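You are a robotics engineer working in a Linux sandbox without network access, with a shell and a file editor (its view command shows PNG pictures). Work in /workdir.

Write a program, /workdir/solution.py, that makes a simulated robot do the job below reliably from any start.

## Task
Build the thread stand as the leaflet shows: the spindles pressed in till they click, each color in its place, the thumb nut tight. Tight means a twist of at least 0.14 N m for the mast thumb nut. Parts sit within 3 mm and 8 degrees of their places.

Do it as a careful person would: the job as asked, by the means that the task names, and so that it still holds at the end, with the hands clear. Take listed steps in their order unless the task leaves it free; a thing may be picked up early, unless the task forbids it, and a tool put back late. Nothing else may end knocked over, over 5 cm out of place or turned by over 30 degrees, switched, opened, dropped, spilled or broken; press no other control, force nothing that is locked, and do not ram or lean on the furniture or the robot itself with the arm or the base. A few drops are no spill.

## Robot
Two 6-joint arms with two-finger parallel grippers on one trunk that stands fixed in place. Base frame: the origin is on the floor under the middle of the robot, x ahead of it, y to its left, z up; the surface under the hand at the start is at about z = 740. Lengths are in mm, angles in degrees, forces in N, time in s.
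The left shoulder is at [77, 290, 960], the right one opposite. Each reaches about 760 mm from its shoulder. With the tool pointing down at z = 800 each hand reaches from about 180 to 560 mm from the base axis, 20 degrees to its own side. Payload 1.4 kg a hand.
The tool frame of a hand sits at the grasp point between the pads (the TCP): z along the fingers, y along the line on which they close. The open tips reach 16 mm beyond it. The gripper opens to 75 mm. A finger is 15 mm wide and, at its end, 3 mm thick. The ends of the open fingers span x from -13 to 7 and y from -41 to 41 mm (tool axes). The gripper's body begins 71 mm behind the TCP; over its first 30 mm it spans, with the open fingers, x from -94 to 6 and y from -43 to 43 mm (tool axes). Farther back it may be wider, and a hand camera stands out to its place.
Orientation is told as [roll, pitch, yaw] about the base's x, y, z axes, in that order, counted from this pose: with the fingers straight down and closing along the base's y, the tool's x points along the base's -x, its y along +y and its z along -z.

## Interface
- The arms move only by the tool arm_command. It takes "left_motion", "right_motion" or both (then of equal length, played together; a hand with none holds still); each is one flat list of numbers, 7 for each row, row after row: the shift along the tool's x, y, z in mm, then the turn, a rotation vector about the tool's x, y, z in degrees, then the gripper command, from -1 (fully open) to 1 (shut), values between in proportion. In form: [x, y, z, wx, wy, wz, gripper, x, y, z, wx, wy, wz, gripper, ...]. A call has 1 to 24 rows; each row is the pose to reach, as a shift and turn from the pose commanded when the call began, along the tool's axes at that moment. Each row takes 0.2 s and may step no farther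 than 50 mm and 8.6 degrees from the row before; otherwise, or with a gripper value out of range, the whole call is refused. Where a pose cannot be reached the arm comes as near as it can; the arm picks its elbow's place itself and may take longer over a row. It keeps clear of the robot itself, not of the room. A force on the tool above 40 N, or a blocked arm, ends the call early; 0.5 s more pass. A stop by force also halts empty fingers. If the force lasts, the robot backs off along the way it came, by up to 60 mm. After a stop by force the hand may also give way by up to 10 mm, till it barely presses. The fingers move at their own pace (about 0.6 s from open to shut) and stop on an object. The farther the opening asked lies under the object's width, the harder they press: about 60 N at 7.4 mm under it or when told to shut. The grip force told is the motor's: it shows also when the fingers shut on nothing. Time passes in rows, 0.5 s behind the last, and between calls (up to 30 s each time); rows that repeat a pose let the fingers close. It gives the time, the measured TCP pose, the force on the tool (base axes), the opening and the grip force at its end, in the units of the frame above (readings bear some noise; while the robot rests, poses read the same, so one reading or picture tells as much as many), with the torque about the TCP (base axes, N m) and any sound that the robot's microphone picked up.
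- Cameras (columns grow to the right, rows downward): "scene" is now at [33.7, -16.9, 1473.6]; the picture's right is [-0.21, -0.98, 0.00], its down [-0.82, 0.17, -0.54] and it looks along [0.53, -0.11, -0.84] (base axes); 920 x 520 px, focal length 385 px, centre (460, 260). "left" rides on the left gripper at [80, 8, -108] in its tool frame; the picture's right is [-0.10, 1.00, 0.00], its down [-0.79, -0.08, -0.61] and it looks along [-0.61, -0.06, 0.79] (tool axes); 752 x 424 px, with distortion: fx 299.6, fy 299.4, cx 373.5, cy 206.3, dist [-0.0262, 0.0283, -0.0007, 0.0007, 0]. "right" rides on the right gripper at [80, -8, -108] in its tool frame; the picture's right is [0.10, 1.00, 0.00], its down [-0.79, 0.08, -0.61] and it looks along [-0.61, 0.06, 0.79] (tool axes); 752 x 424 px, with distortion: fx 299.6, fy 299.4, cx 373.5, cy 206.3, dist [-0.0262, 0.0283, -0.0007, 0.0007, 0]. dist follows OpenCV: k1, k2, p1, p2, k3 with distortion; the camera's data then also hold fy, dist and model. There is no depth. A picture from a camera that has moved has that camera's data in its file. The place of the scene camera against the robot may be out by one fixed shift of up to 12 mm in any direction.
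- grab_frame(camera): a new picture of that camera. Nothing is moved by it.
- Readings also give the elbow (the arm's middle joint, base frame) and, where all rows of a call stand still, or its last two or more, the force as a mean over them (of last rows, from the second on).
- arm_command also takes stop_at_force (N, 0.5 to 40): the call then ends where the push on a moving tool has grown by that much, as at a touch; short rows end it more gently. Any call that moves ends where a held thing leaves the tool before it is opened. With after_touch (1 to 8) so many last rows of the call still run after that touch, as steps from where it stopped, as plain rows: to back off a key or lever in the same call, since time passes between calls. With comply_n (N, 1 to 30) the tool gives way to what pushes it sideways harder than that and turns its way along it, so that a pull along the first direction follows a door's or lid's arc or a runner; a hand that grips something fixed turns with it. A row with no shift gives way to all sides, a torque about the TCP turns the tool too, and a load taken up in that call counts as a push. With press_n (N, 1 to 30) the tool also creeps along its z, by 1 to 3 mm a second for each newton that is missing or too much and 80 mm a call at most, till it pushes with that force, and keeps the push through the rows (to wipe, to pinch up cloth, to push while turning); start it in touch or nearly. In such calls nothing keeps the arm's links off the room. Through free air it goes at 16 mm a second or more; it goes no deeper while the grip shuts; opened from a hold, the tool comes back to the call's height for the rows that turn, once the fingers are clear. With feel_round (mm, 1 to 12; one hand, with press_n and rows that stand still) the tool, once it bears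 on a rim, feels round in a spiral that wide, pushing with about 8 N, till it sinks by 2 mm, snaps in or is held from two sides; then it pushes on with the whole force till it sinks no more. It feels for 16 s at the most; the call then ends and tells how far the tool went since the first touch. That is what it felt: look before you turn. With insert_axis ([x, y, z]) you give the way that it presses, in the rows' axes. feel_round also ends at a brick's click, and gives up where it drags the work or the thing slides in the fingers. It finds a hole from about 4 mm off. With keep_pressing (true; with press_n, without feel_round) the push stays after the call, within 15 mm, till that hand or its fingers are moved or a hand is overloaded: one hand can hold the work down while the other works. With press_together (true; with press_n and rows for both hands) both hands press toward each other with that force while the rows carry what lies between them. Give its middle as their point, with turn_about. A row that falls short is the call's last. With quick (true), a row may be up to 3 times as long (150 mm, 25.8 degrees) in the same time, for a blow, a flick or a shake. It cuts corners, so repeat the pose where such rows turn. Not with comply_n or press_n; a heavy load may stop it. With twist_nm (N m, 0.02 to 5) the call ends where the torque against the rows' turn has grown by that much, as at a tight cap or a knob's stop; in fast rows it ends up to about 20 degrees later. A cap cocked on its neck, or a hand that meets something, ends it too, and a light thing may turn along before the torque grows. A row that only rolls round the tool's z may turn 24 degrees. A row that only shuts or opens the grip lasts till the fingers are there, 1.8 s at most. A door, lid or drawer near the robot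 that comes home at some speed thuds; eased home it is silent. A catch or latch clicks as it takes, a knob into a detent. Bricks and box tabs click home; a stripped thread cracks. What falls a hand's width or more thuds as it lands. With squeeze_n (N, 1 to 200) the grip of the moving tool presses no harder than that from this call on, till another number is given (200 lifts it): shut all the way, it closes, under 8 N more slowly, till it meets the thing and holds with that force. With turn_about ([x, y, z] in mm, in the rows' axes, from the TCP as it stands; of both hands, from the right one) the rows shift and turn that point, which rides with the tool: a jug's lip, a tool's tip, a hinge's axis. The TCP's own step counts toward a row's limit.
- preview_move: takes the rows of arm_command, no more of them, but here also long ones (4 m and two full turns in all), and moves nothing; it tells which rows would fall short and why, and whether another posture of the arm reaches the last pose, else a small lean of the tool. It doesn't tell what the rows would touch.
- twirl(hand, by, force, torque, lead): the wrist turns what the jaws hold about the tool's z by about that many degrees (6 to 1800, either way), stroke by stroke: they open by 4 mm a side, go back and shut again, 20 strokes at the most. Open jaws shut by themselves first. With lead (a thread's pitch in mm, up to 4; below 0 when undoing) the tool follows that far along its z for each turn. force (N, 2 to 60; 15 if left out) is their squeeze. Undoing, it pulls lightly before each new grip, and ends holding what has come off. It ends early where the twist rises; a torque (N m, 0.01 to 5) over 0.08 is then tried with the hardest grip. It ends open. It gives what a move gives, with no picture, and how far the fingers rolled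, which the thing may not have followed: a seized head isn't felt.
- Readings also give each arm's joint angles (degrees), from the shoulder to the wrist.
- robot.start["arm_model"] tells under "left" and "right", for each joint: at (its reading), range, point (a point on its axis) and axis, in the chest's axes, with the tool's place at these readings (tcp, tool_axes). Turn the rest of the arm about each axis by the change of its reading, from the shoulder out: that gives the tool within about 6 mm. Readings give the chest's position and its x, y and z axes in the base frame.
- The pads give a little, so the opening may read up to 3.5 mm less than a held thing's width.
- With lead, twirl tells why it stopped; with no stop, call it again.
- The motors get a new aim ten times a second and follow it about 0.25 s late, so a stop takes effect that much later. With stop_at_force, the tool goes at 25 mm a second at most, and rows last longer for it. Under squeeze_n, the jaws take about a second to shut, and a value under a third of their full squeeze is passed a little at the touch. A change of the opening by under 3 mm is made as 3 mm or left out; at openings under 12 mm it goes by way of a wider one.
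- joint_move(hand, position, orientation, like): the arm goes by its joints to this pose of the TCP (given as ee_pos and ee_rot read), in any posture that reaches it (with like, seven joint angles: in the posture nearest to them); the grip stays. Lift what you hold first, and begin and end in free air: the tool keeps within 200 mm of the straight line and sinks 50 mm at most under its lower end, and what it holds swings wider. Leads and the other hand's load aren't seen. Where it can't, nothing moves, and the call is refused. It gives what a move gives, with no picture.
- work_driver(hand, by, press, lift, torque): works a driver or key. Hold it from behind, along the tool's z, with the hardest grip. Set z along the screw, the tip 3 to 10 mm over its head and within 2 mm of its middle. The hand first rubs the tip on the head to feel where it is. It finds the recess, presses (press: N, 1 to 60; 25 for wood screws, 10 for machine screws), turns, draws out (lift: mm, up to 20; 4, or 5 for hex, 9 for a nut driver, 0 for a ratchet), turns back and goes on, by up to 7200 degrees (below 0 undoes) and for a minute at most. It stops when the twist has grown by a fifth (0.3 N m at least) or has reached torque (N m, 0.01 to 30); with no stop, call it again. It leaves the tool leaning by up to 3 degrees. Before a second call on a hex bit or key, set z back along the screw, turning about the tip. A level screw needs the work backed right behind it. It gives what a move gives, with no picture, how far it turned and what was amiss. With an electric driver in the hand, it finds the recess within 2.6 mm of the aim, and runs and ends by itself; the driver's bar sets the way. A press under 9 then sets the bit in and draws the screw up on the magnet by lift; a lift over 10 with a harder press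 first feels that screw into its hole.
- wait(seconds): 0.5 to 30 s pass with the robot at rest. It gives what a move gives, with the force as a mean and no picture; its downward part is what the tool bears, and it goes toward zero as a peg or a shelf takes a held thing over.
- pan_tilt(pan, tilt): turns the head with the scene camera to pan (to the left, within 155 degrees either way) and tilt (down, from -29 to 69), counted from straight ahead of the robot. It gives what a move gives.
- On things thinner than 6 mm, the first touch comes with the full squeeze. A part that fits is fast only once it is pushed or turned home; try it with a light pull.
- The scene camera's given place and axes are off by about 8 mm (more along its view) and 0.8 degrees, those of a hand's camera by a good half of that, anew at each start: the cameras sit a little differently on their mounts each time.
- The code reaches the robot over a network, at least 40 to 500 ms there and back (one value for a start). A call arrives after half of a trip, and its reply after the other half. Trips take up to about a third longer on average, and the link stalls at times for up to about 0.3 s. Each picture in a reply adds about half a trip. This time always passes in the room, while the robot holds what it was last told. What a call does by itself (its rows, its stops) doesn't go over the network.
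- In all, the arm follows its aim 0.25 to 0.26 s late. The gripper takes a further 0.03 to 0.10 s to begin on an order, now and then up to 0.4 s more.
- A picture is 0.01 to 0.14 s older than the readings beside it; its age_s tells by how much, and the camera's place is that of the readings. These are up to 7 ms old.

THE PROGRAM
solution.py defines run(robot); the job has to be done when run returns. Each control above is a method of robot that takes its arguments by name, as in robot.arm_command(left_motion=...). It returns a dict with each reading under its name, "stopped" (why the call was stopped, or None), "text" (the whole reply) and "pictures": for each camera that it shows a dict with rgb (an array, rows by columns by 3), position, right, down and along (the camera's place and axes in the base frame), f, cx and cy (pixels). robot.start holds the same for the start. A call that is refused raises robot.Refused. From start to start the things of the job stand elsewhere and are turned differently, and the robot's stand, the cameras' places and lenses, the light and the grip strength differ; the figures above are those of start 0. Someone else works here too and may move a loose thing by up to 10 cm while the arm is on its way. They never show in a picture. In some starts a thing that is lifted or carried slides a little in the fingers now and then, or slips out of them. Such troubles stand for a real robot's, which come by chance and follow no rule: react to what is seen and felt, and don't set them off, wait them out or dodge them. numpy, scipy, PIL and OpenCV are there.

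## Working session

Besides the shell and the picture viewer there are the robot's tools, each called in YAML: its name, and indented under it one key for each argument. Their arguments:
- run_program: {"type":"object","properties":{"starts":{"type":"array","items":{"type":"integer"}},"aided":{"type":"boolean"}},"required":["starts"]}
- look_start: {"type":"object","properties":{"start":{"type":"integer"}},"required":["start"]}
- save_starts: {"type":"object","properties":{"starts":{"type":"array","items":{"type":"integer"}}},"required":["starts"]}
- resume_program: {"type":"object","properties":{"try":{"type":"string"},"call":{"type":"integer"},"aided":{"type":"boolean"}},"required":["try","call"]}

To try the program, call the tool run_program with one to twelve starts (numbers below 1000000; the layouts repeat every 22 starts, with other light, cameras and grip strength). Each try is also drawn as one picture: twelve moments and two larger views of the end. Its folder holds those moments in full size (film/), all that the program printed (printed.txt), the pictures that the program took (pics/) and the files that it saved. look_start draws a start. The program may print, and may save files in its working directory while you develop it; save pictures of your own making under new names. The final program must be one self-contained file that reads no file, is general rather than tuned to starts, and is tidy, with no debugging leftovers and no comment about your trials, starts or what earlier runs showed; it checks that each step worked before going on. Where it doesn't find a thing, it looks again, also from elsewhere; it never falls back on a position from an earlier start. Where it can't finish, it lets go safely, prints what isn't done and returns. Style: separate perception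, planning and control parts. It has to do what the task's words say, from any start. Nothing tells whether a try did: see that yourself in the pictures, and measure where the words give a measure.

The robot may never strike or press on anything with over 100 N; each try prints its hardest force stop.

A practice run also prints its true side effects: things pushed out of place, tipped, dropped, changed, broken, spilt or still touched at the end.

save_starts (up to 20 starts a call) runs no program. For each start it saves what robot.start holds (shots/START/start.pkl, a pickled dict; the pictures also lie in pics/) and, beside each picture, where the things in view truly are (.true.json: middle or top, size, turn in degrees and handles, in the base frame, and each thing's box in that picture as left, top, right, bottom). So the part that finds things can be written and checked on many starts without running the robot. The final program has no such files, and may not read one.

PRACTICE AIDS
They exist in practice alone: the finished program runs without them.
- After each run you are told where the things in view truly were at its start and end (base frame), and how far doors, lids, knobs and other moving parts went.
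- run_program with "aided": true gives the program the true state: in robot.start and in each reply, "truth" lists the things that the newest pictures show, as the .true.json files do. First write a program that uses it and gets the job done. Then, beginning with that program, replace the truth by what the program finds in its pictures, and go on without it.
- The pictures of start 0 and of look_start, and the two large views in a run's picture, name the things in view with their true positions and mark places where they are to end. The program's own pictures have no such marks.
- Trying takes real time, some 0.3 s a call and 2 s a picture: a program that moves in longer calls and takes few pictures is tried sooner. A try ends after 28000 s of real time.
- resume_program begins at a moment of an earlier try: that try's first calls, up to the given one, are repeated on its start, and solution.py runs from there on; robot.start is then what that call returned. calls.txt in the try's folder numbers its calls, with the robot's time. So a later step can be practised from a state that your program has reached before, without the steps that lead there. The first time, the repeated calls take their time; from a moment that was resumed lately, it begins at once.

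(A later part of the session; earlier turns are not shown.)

run_program:
  starts: [0,1,3,4,6,9,13,14,19,21]
  aided: true

```text
start 0: the program ran to its end; ended at 91 s after 43 calls; force stops 0; side effects: none; picture: runs/022_start0/film.png
truly, at the start (base frame, mm): cone holder middle [429.0, 156.0, 765.0], turned 86.0 degrees; red thread cone middle [458.0, -424.0, 780.0], turned -68.0 degrees; cone holder middle [594.0, 181.0, 765.0], turned 82.0 degrees; yellow thread cone middle [384.0, -219.0, 769.0], turned 152.0 degrees; cone holder middle [729.0, 49.0, 754.0], turned -88.0 degrees; blue thread cone middle [490.0, -502.0, 769.0], turned -67.0 degrees; square mast middle [638.0, 64.0, 765.0], turned 44.0 degrees; guide bar middle [627.0, -320.0, 763.0], turned -90.0 degrees; wound bobbin middle [628.0, -95.0, 757.0], turned -90.0 degrees; spindle middle [473.0, 132.0, 797.0], turned -90.0 degrees; spindle middle [473.0, 90.0, 797.0], turned -90.0 degrees; spindle middle [473.0, 48.0, 797.0], turned -90.0 degrees; mast thumb nut middle [533.0, -355.0, 758.0], turned -138.0 degrees; thread stand base middle [504.0, -120.0, 771.0], turned -90.0 degrees; thread stand parts board middle [558.0, -120.0, 753.0], turned -90.0 degrees
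truly, at the end (base frame, mm): cone holder middle [429.0, 156.0, 765.0], turned 86.0 degrees; red thread cone middle [458.0, -424.0, 780.0], turned -68.0 degrees; cone holder middle [594.0, 181.0, 765.0], turned 82.0 degrees; yellow thread cone middle [384.0, -219.0, 769.0], turned 152.0 degrees; cone holder middle [729.0, 49.0, 754.0], turned -88.0 degrees; blue thread cone middle [490.0, -502.0, 769.0], turned -67.0 degrees; square mast middle [638.0, 64.0, 765.0], turned 44.0 degrees; guide bar middle [627.0, -320.0, 763.0], turned -90.0 degrees; wound bobbin middle [628.0, -95.0, 757.0], turned -90.0 degrees; spindle middle [473.0, 132.0, 797.0], turned -90.0 degrees; spindle middle [473.0, 90.0, 797.0], turned -90.0 degrees; spindle middle [473.0, 48.0, 797.0], turned -90.0 degrees; mast thumb nut middle [533.0, -355.0, 758.0], turned -138.0 degrees; yellow t-shirt middle [660.0, -606.0, 768.0], its own corners (two of the hem, then the upper outer ends) [[597.0, -588.0, 742.0], [625.0, -675.0, 742.0], [656.0, -702.0, 741.0], [616.0, -524.0, 741.0]], the middle of its top edge [759.0, -627.0, 742.0], 20% lying open; thread stand parts board middle [558.0, -120.0, 753.0], turned -90.0 degrees; thread stand base middle [504.0, -120.0, 771.0], turned -90.0 degrees
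truly, parts that move: jar sealer head slides from 0 (shut) to 36 (open) mm: 0.2 at the start, 0.2 to 0.2 on the way, 0.2 at the end; jar sealer pump slides from 0 (shut) to 40 (open) mm: -0 at the start, -0 to -0 on the way, -0 at the end

start 1: the program ran to its end; ended at 88 s after 42 calls; force stops 0; side effects: none; picture: runs/022_start1/film.png
truly, at the start (base frame, mm): cone holder middle [548.0, 371.0, 754.0], turned -76.0 degrees; red thread cone middle [450.0, -256.0, 769.0], turned -145.0 degrees; cone holder middle [573.0, 223.0, 765.0], turned 135.0 degrees; yellow thread cone middle [483.0, -364.0, 780.0], turned -15.0 degrees; cone holder middle [695.0, 317.0, 765.0], turned 121.0 degrees; blue thread cone middle [594.0, -220.0, 780.0], turned 43.0 degrees; square mast middle [688.0, 164.0, 765.0], turned 44.0 degrees; guide bar middle [677.0, -220.0, 763.0], turned -90.0 degrees; wound bobbin middle [468.0, -104.0, 751.0], turned -84.0 degrees; spindle middle [523.0, 232.0, 797.0], turned -90.0 degrees; spindle middle [523.0, 190.0, 797.0], turned -90.0 degrees; spindle middle [523.0, 148.0, 797.0], turned -90.0 degrees; mast thumb nut middle [424.0, 102.0, 747.0], turned 159.0 degrees; jar sealer head middle [370.0, 770.0, 1027.0], slid to 0.2 (shut 0.0, open 36.0); thread stand base middle [554.0, -20.0, 771.0], turned -90.0 degrees; jar sealer middle [415.0, 780.0, 970.0], turned 0.0 degrees
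truly, at the end (base frame, mm): red thread cone middle [450.0, -256.0, 769.0], turned -145.0 degrees; cone holder middle [573.0, 223.0, 765.0], turned 135.0 degrees; yellow thread cone middle [483.0, -364.0, 780.0], turned -15.0 degrees; cone holder middle [695.0, 317.0, 765.0], turned 121.0 degrees; blue thread cone middle [594.0, -220.0, 780.0], turned 43.0 degrees; square mast middle [688.0, 164.0, 765.0], turned 44.0 degrees; guide bar middle [677.0, -220.0, 763.0], turned -90.0 degrees; wound bobbin middle [468.0, -104.0, 751.0], turned -84.0 degrees; spindle middle [523.0, 232.0, 797.0], turned -90.0 degrees; spindle middle [523.0, 190.0, 797.0], turned -90.0 degrees; spindle middle [523.0, 148.0, 797.0], turned -90.0 degrees; mast thumb nut middle [424.0, 102.0, 747.0], turned 159.0 degrees; thread stand base middle [554.0, -20.0, 771.0], turned -90.0 degrees; thread stand parts board middle [608.0, -20.0, 753.0], turned -90.0 degrees; yellow t-shirt middle [710.0, -506.0, 768.0], its own corners (two of the hem, then the upper outer ends) [[647.0, -488.0, 742.0], [675.0, -575.0, 742.0], [706.0, -602.0, 741.0], [666.0, -424.0, 741.0]], the middle of its top edge [809.0, -527.0, 742.0], 20% lying open
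truly, parts that move: jar sealer head slides from 0 (shut) to 36 (open) mm: 0.2 at the start, 0.2 to 0.2 on the way, 0.2 at the end

start 3: the program ran to its end; ended at 77 s after 41 calls; force stops 0; side effects: none; picture: runs/022_start3/film.png
truly, at the start (base frame, mm): cone holder middle [574.0, 167.0, 765.0], turned -166.0 degrees; red thread cone middle [412.0, -530.0, 759.0], turned -19.0 degrees; cone holder middle [700.0, 81.0, 761.0], turned 17.0 degrees; yellow thread cone middle [404.0, -294.0, 774.0], turned -128.0 degrees; cone holder middle [430.0, 168.0, 765.0], turned 176.0 degrees; blue thread cone middle [620.0, -172.0, 780.0], turned -37.0 degrees; square mast middle [638.0, 64.0, 765.0], turned 46.0 degrees; guide bar middle [627.0, -320.0, 763.0], turned -90.0 degrees; wound bobbin middle [371.0, -134.0, 746.0], turned -37.0 degrees; spindle middle [473.0, 132.0, 797.0], turned -90.0 degrees; spindle middle [473.0, 90.0, 797.0], turned -90.0 degrees; spindle middle [473.0, 48.0, 797.0], turned -90.0 degrees; mast thumb nut middle [551.0, -337.0, 758.0], turned -89.0 degrees; thread stand base middle [504.0, -120.0, 771.0], turned -90.0 degrees; thread stand parts board middle [558.0, -120.0, 753.0], turned -90.0 degrees
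truly, at the end (base frame, mm): cone holder middle [574.0, 167.0, 765.0], turned -166.0 degrees; red thread cone middle [412.0, -530.0, 759.0], turned -19.0 degrees; cone holder middle [700.0, 81.0, 761.0], turned 17.0 degrees; yellow thread cone middle [404.0, -294.0, 774.0], turned -128.0 degrees; cone holder middle [430.0, 168.0, 765.0], turned 176.0 degrees; blue thread cone middle [620.0, -172.0, 780.0], turned -37.0 degrees; square mast middle [638.0, 64.0, 765.0], turned 46.0 degrees; guide bar middle [627.0, -320.0, 763.0], turned -90.0 degrees; wound bobbin middle [371.0, -134.0, 746.0], turned -37.0 degrees; spindle middle [473.0, 132.0, 797.0], turned -90.0 degrees; spindle middle [473.0, 90.0, 797.0], turned -90.0 degrees; spindle middle [473.0, 48.0, 797.0], turned -90.0 degrees; mast thumb nut middle [551.0, -337.0, 758.0], turned -89.0 degrees; thread stand leaflet middle [870.0, 187.0, 873.0], turned -92.0 degrees; yellow t-shirt middle [660.0, -606.0, 768.0], its own corners (two of the hem, then the upper outer ends) [[597.0, -588.0, 742.0], [625.0, -675.0, 742.0], [656.0, -702.0, 741.0], [616.0, -524.0, 741.0]], the middle of its top edge [759.0, -627.0, 742.0], 20% lying open; thread stand parts board middle [558.0, -120.0, 753.0], turned -90.0 degrees
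truly, parts that move: jar sealer head slides from 0 (shut) to 36 (open) mm: 0.2 at the start, 0.2 to 0.2 on the way, 0.2 at the end; jar sealer pump slides from 0 (shut) to 40 (open) mm: -0 at the start, -0 to -0 on the way, -0 at the end

start 4: the program ran to its end; ended at 89 s after 43 calls; force stops 0; side effects: none; picture: runs/022_start4/film.png
truly, at the start (base frame, mm): cone holder middle [413.0, 189.0, 761.0], turned 109.0 degrees; red thread cone middle [377.0, -208.0, 769.0], turned 121.0 degrees; cone holder middle [566.0, 208.0, 765.0], turned -52.0 degrees; yellow thread cone middle [491.0, -327.0, 780.0], turned -2.0 degrees; cone holder middle [523.0, 39.0, 765.0], turned 88.0 degrees; blue thread cone middle [378.0, -430.0, 759.0], turned -80.0 degrees; square mast middle [638.0, 64.0, 765.0], turned 44.0 degrees; guide bar middle [627.0, -320.0, 763.0], turned -90.0 degrees; spindle middle [473.0, 132.0, 797.0], turned -90.0 degrees; spindle middle [473.0, 90.0, 797.0], turned -90.0 degrees; spindle middle [473.0, 48.0, 797.0], turned -90.0 degrees; mast thumb nut middle [419.0, -296.0, 753.0], turned 167.0 degrees; thread stand base middle [504.0, -120.0, 771.0], turned -90.0 degrees; jar sealer middle [365.0, 680.0, 970.0], turned 0.0 degrees; thread stand parts board middle [558.0, -120.0, 753.0], turned -90.0 degrees; jar sealer pump middle [435.0, 700.0, 996.0], slid to -0.0 (shut 0.0, open 40.0)
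truly, at the end (base frame, mm): cone holder middle [413.0, 189.0, 761.0], turned 109.0 degrees; red thread cone middle [377.0, -208.0, 769.0], turned 121.0 degrees; cone holder middle [566.0, 208.0, 765.0], turned -52.0 degrees; yellow thread cone middle [491.0, -327.0, 780.0], turned -2.0 degrees; cone holder middle [523.0, 39.0, 765.0], turned 88.0 degrees; blue thread cone middle [378.0, -430.0, 759.0], turned -80.0 degrees; square mast middle [638.0, 64.0, 765.0], turned 44.0 degrees; guide bar middle [627.0, -320.0, 763.0], turned -90.0 degrees; wound bobbin middle [546.0, -365.0, 757.0], turned -66.0 degrees; spindle middle [473.0, 132.0, 797.0], turned -90.0 degrees; spindle middle [473.0, 90.0, 797.0], turned -90.0 degrees; spindle middle [473.0, 48.0, 797.0], turned -90.0 degrees; mast thumb nut middle [419.0, -296.0, 753.0], turned 167.0 degrees; thread stand base middle [504.0, -120.0, 771.0], turned -90.0 degrees; thread stand parts board middle [558.0, -120.0, 753.0], turned -90.0 degrees; yellow t-shirt middle [660.0, -606.0, 768.0], its own corners (two of the hem, then the upper outer ends) [[597.0, -588.0, 742.0], [625.0, -675.0, 742.0], [656.0, -702.0, 741.0], [616.0, -524.0, 741.0]], the middle of its top edge [759.0, -627.0, 742.0], 20% lying open
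truly, parts that move: jar sealer pump slides from 0 (shut) to 40 (open) mm: -0 at the start, -0 to -0 on the way, -0 at the end; jar sealer head slides from 0 (shut) to 36 (open) mm: 0.2 at the start, 0.2 to 0.2 on the way, 0.2 at the end

start 6: the program ran to its end; ended at 83 s after 43 calls; force stops 0; side effects: none; picture: runs/022_start6/film.png
truly, at the start (base frame, mm): cone holder middle [530.0, 333.0, 754.0], turned -59.0 degrees; red thread cone middle [446.0, -230.0, 780.0], turned -99.0 degrees; cone holder middle [730.0, 30.0, 754.0], turned -30.0 degrees; yellow thread cone middle [384.0, -305.0, 759.0], turned -84.0 degrees; cone holder middle [727.0, 119.0, 754.0], turned 147.0 degrees; blue thread cone middle [524.0, -479.0, 759.0], turned 19.0 degrees; square mast middle [638.0, 114.0, 765.0], turned 44.0 degrees; guide bar middle [627.0, -270.0, 763.0], turned -90.0 degrees; wound bobbin middle [543.0, -216.0, 757.0], turned 169.0 degrees; spindle middle [473.0, 182.0, 797.0], turned -90.0 degrees; spindle middle [473.0, 140.0, 797.0], turned -90.0 degrees; spindle middle [473.0, 98.0, 797.0], turned -90.0 degrees; mast thumb nut middle [403.0, -78.0, 747.0], turned 16.0 degrees; jar sealer head middle [320.0, 721.0, 1027.0], slid to 0.2 (shut 0.0, open 36.0); jar sealer middle [365.0, 730.0, 970.0], turned 0.0 degrees; jar sealer pump middle [435.0, 750.0, 996.0], slid to -0.0 (shut 0.0, open 40.0)
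truly, at the end (base frame, mm): cone holder middle [530.0, 333.0, 754.0], turned -59.0 degrees; red thread cone middle [446.0, -230.0, 780.0], turned -99.0 degrees; cone holder middle [730.0, 30.0, 754.0], turned -30.0 degrees; yellow thread cone middle [384.0, -305.0, 759.0], turned -84.0 degrees; cone holder middle [727.0, 119.0, 754.0], turned 147.0 degrees; blue thread cone middle [524.0, -479.0, 759.0], turned 19.0 degrees; square mast middle [638.0, 114.0, 765.0], turned 44.0 degrees; guide bar middle [627.0, -270.0, 763.0], turned -90.0 degrees; wound bobbin middle [543.0, -216.0, 757.0], turned 169.0 degrees; spindle middle [473.0, 182.0, 797.0], turned -90.0 degrees; spindle middle [473.0, 140.0, 797.0], turned -90.0 degrees; spindle middle [473.0, 98.0, 797.0], turned -90.0 degrees; mast thumb nut middle [403.0, -78.0, 747.0], turned 16.0 degrees; yellow t-shirt middle [660.0, -556.0, 768.0], its own corners (two of the hem, then the upper outer ends) [[597.0, -538.0, 742.0], [625.0, -625.0, 742.0], [656.0, -652.0, 741.0], [616.0, -474.0, 741.0]], the middle of its top edge [759.0, -577.0, 742.0], 20% lying open; thread stand parts board middle [558.0, -70.0, 753.0], turned -90.0 degrees; thread stand base middle [504.0, -70.0, 771.0], turned -90.0 degrees
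truly, parts that move: jar sealer head slides from 0 (shut) to 36 (open) mm: 0.2 at the start, 0.2 to 0.2 on the way, 0.2 at the end; jar sealer pump slides from 0 (shut) to 40 (open) mm: -0 at the start, -0 to -0 on the way, -0 at the end

start 9: the program ran to its end; ended at 82 s after 43 calls; force stops 0; side effects: none; picture: runs/022_start9/film.png
truly, at the start (base frame, mm): cone holder middle [566.0, 226.0, 765.0], turned -45.0 degrees; red thread cone middle [393.0, -367.0, 769.0], turned 127.0 degrees; cone holder middle [549.0, 43.0, 765.0], turned 100.0 degrees; yellow thread cone middle [377.0, -481.0, 759.0], turned 114.0 degrees; cone holder middle [455.0, 221.0, 765.0], turned -40.0 degrees; blue thread cone middle [372.0, -271.0, 759.0], turned 91.0 degrees; square mast middle [638.0, 64.0, 765.0], turned 45.0 degrees; guide bar middle [627.0, -320.0, 763.0], turned -90.0 degrees; wound bobbin middle [627.0, -80.0, 757.0], turned -7.0 degrees; spindle middle [473.0, 132.0, 797.0], turned -90.0 degrees; spindle middle [473.0, 90.0, 797.0], turned -90.0 degrees; spindle middle [473.0, 48.0, 797.0], turned -90.0 degrees; mast thumb nut middle [628.0, -165.0, 758.0], turned -90.0 degrees; jar sealer head middle [320.0, 671.0, 1027.0], slid to 0.2 (shut 0.0, open 36.0); jar sealer middle [365.0, 680.0, 970.0], turned 0.0 degrees; jar sealer pump middle [435.0, 700.0, 996.0], slid to -0.0 (shut 0.0, open 40.0)
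truly, at the end (base frame, mm): red thread cone middle [393.0, -367.0, 769.0], turned 127.0 degrees; cone holder middle [549.0, 43.0, 765.0], turned 100.0 degrees; yellow thread cone middle [377.0, -481.0, 759.0], turned 114.0 degrees; blue thread cone middle [372.0, -271.0, 759.0], turned 91.0 degrees; square mast middle [638.0, 64.0, 765.0], turned 45.0 degrees; guide bar middle [627.0, -320.0, 763.0], turned -90.0 degrees; wound bobbin middle [627.0, -80.0, 757.0], turned -7.0 degrees; spindle middle [473.0, 132.0, 797.0], turned -90.0 degrees; spindle middle [473.0, 90.0, 797.0], turned -90.0 degrees; spindle middle [473.0, 48.0, 797.0], turned -90.0 degrees; mast thumb nut middle [628.0, -165.0, 758.0], turned -90.0 degrees; thread stand parts board middle [558.0, -120.0, 753.0], turned -90.0 degrees; thread stand base middle [504.0, -120.0, 771.0], turned -90.0 degrees; yellow t-shirt middle [660.0, -606.0, 768.0], its own corners (two of the hem, then the upper outer ends) [[597.0, -588.0, 742.0], [625.0, -675.0, 742.0], [656.0, -702.0, 741.0], [616.0, -524.0, 741.0]], the middle of its top edge [759.0, -627.0, 742.0], 20% lying open; thread stand leaflet middle [875.0, 270.0, 873.0], turned -90.0 degrees
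truly, parts that move: jar sealer head slides from 0 (shut) to 36 (open) mm: 0.2 at the start, 0.2 to 0.2 on the way, 0.2 at the end; jar sealer pump slides from 0 (shut) to 40 (open) mm: -0 at the start, -0 to -0 on the way, -0 at the end

start 13: the program ran to its end; ended at 83 s after 42 calls; force stops 0; side effects: none; picture: runs/022_start13/film.png
truly, at the start (base frame, mm): cone holder middle [488.0, 368.0, 754.0], turned -175.0 degrees; red thread cone middle [340.0, -406.0, 759.0], turned -57.0 degrees; cone holder middle [610.0, 314.0, 765.0], turned -179.0 degrees; yellow thread cone middle [586.0, -351.0, 780.0], turned 28.0 degrees; cone holder middle [696.0, 94.0, 754.0], turned -76.0 degrees; blue thread cone middle [327.0, -194.0, 759.0], turned 91.0 degrees; square mast middle [588.0, 165.0, 765.0], turned 48.0 degrees; guide bar middle [577.0, -220.0, 763.0], turned -90.0 degrees; wound bobbin middle [324.0, 90.0, 746.0], turned 42.0 degrees; spindle middle [423.0, 232.0, 797.0], turned -90.0 degrees; spindle middle [423.0, 190.0, 797.0], turned -90.0 degrees; spindle middle [423.0, 148.0, 797.0], turned -90.0 degrees; mast thumb nut middle [340.0, 10.0, 747.0], turned 62.0 degrees; thread stand base middle [454.0, -20.0, 771.0], turned -90.0 degrees; thread stand parts board middle [508.0, -20.0, 753.0], turned -90.0 degrees
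truly, at the end (base frame, mm): red thread cone middle [340.0, -406.0, 759.0], turned -57.0 degrees; yellow thread cone middle [586.0, -351.0, 780.0], turned 28.0 degrees; cone holder middle [696.0, 94.0, 754.0], turned -76.0 degrees; blue thread cone middle [327.0, -194.0, 759.0], turned 91.0 degrees; square mast middle [588.0, 165.0, 765.0], turned 48.0 degrees; guide bar middle [577.0, -220.0, 763.0], turned -90.0 degrees; wound bobbin middle [324.0, 90.0, 746.0], turned 42.0 degrees; spindle middle [423.0, 190.0, 797.0], turned -90.0 degrees; spindle middle [423.0, 148.0, 797.0], turned -90.0 degrees; mast thumb nut middle [340.0, 10.0, 747.0], turned 62.0 degrees; thread stand base middle [454.0, -20.0, 771.0], turned -90.0 degrees; thread stand parts board middle [508.0, -20.0, 753.0], turned -90.0 degrees; yellow t-shirt middle [610.0, -506.0, 768.0], its own corners (two of the hem, then the upper outer ends) [[547.0, -488.0, 742.0], [576.0, -575.0, 742.0], [606.0, -602.0, 741.0], [566.0, -424.0, 741.0]], the middle of its top edge [710.0, -527.0, 742.0], 20% lying open
truly, parts that move: jar sealer head slides from 0 (shut) to 36 (open) mm: 0.2 at the start, 0.2 to 0.2 on the way, 0.2 at the end; jar sealer pump slides from 0 (shut) to 40 (open) mm: -0 at the start, -0 to -0 on the way, -0 at the end

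start 14: the program ran to its end; ended at 88 s after 41 calls; force stops 0; side effects: none; picture: runs/022_start14/film.png
truly, at the start (base frame, mm): cone holder middle [519.0, 179.0, 765.0], turned 6.0 degrees; red thread cone middle [531.0, -505.0, 774.0], turned 171.0 degrees; cone holder middle [698.0, 59.0, 762.0], turned 148.0 degrees; yellow thread cone middle [481.0, -272.0, 780.0], turned -172.0 degrees; cone holder middle [563.0, 103.0, 765.0], turned 12.0 degrees; blue thread cone middle [398.0, -271.0, 769.0], turned -174.0 degrees; square mast middle [638.0, 64.0, 765.0], turned 45.0 degrees; guide bar middle [627.0, -320.0, 763.0], turned -90.0 degrees; wound bobbin middle [375.0, -192.0, 746.0], turned -2.0 degrees; spindle middle [473.0, 132.0, 797.0], turned -90.0 degrees; spindle middle [473.0, 90.0, 797.0], turned -90.0 degrees; spindle middle [473.0, 48.0, 797.0], turned -90.0 degrees; mast thumb nut middle [414.0, -404.0, 754.0], turned 93.0 degrees; jar sealer head middle [320.0, 671.0, 1027.0], slid to 0.2 (shut 0.0, open 36.0); jar sealer middle [365.0, 680.0, 970.0], turned 0.0 degrees; jar sealer pump middle [435.0, 700.0, 996.0], slid to -0.0 (shut 0.0, open 40.0)
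truly, at the end (base frame, mm): cone holder middle [519.0, 179.0, 765.0], turned 6.0 degrees; red thread cone middle [531.0, -505.0, 774.0], turned 171.0 degrees; cone holder middle [698.0, 59.0, 762.0], turned 148.0 degrees; yellow thread cone middle [481.0, -272.0, 780.0], turned -172.0 degrees; cone holder middle [563.0, 103.0, 765.0], turned 12.0 degrees; blue thread cone middle [398.0, -271.0, 769.0], turned -174.0 degrees; square mast middle [638.0, 64.0, 765.0], turned 45.0 degrees; guide bar middle [627.0, -320.0, 763.0], turned -90.0 degrees; wound bobbin middle [375.0, -192.0, 746.0], turned -2.0 degrees; spindle middle [473.0, 132.0, 797.0], turned -90.0 degrees; spindle middle [473.0, 90.0, 797.0], turned -90.0 degrees; spindle middle [473.0, 48.0, 797.0], turned -90.0 degrees; mast thumb nut middle [414.0, -404.0, 754.0], turned 93.0 degrees; yellow t-shirt middle [660.0, -606.0, 768.0], its own corners (two of the hem, then the upper outer ends) [[597.0, -588.0, 742.0], [625.0, -675.0, 742.0], [656.0, -702.0, 741.0], [616.0, -524.0, 741.0]], the middle of its top edge [759.0, -627.0, 742.0], 20% lying open; thread stand parts board middle [558.0, -120.0, 753.0], turned -90.0 degrees; thread stand leaflet middle [860.0, 179.0, 873.0], turned -89.0 degrees
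truly, parts that move: jar sealer head slides from 0 (shut) to 36 (open) mm: 0.2 at the start, 0.2 to 0.2 on the way, 0.2 at the end; jar sealer pump slides from 0 (shut) to 40 (open) mm: -0 at the start, -0 to -0 on the way, -0 at the end

start 19: the program ran to its end; ended at 74 s after 41 calls; force stops 0; side effects: none; picture: runs/022_start19/film.png
truly, at the start (base frame, mm): cone holder middle [510.0, 255.0, 761.0], turned -133.0 degrees; red thread cone middle [485.0, -267.0, 780.0], turned -8.0 degrees; cone holder middle [612.0, 251.0, 762.0], turned 136.0 degrees; yellow thread cone middle [452.0, -449.0, 780.0], turned 88.0 degrees; cone holder middle [727.0, 114.0, 754.0], turned -94.0 degrees; blue thread cone middle [394.0, -231.0, 769.0], turned 143.0 degrees; square mast middle [638.0, 64.0, 765.0], turned 43.0 degrees; guide bar middle [627.0, -320.0, 763.0], turned -90.0 degrees; wound bobbin middle [628.0, -95.0, 757.0], turned -90.0 degrees; spindle middle [473.0, 132.0, 797.0], turned -90.0 degrees; spindle middle [473.0, 90.0, 797.0], turned -90.0 degrees; spindle middle [473.0, 48.0, 797.0], turned -90.0 degrees; mast thumb nut middle [514.0, -343.0, 758.0], turned 133.0 degrees; jar sealer middle [365.0, 680.0, 970.0], turned 0.0 degrees; thread stand base middle [504.0, -120.0, 771.0], turned -90.0 degrees; jar sealer pump middle [435.0, 700.0, 996.0], slid to -0.0 (shut 0.0, open 40.0)
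truly, at the end (base frame, mm): cone holder middle [510.0, 255.0, 761.0], turned -133.0 degrees; red thread cone middle [485.0, -267.0, 780.0], turned -8.0 degrees; cone holder middle [612.0, 251.0, 762.0], turned 136.0 degrees; yellow thread cone middle [452.0, -449.0, 780.0], turned 88.0 degrees; cone holder middle [727.0, 114.0, 754.0], turned -94.0 degrees; blue thread cone middle [394.0, -231.0, 769.0], turned 143.0 degrees; square mast middle [638.0, 64.0, 765.0], turned 43.0 degrees; guide bar middle [627.0, -320.0, 763.0], turned -90.0 degrees; wound bobbin middle [628.0, -95.0, 757.0], turned -90.0 degrees; spindle middle [473.0, 132.0, 797.0], turned -90.0 degrees; spindle middle [473.0, 90.0, 797.0], turned -90.0 degrees; spindle middle [473.0, 48.0, 797.0], turned -90.0 degrees; mast thumb nut middle [514.0, -343.0, 758.0], turned 133.0 degrees; thread stand leaflet middle [865.0, 270.0, 873.0], turned -90.0 degrees; thread stand parts board middle [558.0, -120.0, 753.0], turned -90.0 degrees; thread stand base middle [504.0, -120.0, 771.0], turned -90.0 degrees
truly, parts that move: jar sealer pump slides from 0 (shut) to 40 (open) mm: -0 at the start, -0 to -0 on the way, -0 at the end

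start 21: the program ran to its end; ended at 92 s after 43 calls; force stops 0; side effects: none; picture: runs/022_start21/film.png
truly, at the start (base frame, mm): cone holder middle [705.0, 193.0, 760.0], turned 0.0 degrees; red thread cone middle [371.0, -291.0, 759.0], turned 69.0 degrees; cone holder middle [561.0, 269.0, 765.0], turned -134.0 degrees; yellow thread cone middle [380.0, -228.0, 759.0], turned 74.0 degrees; cone holder middle [748.0, -134.0, 754.0], turned 38.0 degrees; blue thread cone middle [464.0, -476.0, 769.0], turned 166.0 degrees; square mast middle [638.0, 115.0, 765.0], turned 46.0 degrees; guide bar middle [627.0, -270.0, 763.0], turned -90.0 degrees; wound bobbin middle [362.0, -196.0, 746.0], turned -42.0 degrees; spindle middle [473.0, 182.0, 797.0], turned -90.0 degrees; spindle middle [473.0, 140.0, 797.0], turned -90.0 degrees; spindle middle [473.0, 98.0, 797.0], turned -90.0 degrees; mast thumb nut middle [383.0, 19.0, 747.0], turned -62.0 degrees; thread stand base middle [504.0, -70.0, 771.0], turned -90.0 degrees; thread stand parts board middle [558.0, -70.0, 753.0], turned -90.0 degrees
truly, at the end (base frame, mm): cone holder middle [705.0, 193.0, 760.0], turned 0.0 degrees; red thread cone middle [371.0, -291.0, 759.0], turned 69.0 degrees; yellow thread cone middle [380.0, -228.0, 759.0], turned 74.0 degrees; cone holder middle [748.0, -134.0, 754.0], turned 38.0 degrees; blue thread cone middle [464.0, -476.0, 769.0], turned 166.0 degrees; square mast middle [638.0, 115.0, 765.0], turned 46.0 degrees; guide bar middle [627.0, -270.0, 763.0], turned -90.0 degrees; wound bobbin middle [362.0, -196.0, 746.0], turned -42.0 degrees; spindle middle [473.0, 182.0, 797.0], turned -90.0 degrees; spindle middle [473.0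, 140.0, 797.0], turned -90.0 degrees; spindle middle [473.0, 98.0, 797.0], turned -90.0 degrees; mast thumb nut middle [383.0, 19.0, 747.0], turned -62.0 degrees; thread stand base middle [504.0, -70.0, 771.0], turned -90.0 degrees; thread stand parts board middle [558.0, -70.0, 753.0], turned -90.0 degrees; yellow t-shirt middle [660.0, -556.0, 768.0], its own corners (two of the hem, then the upper outer ends) [[597.0, -538.0, 742.0], [626.0, -625.0, 742.0], [656.0, -652.0, 741.0], [616.0, -474.0, 741.0]], the middle of its top edge [760.0, -577.0, 742.0], 20% lying open
truly, parts that move: jar sealer head slides from 0 (shut) to 36 (open) mm: 0.2 at the start, 0.2 to 0.2 on the way, 0.2 at the end; jar sealer pump slides from 0 (shut) to 40 (open) mm: -0 at the start, -0 to -0 on the way, -0 at the end
```

```bash
cd /workdir; for d in runs/022*; do echo $d $(grep "NO L\|real\|Trace" $d/log.txt) $(stat -c %y $d/log.txt | cut -c12-19); done
```

```text
runs/022_start0 #43 real 96 90.4 06:36:04
runs/022_start1 #42 real 97 86.8 06:36:05
runs/022_start13 #42 real 94 82.1 06:36:28
runs/022_start14 #41 real 96 86.8 06:36:32
runs/022_start19 #41 real 85 73.9 06:36:47
runs/022_start21 #43 real 98 90.9 06:36:06
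runs/022_start3 #41 real 90 76.7 06:36:25
runs/022_start4 #43 real 96 88.5 06:36:32
runs/022_start6 #43 real 92 82.6 06:36:01
runs/022_start9 #43 real 93 82.0 06:36:53
```

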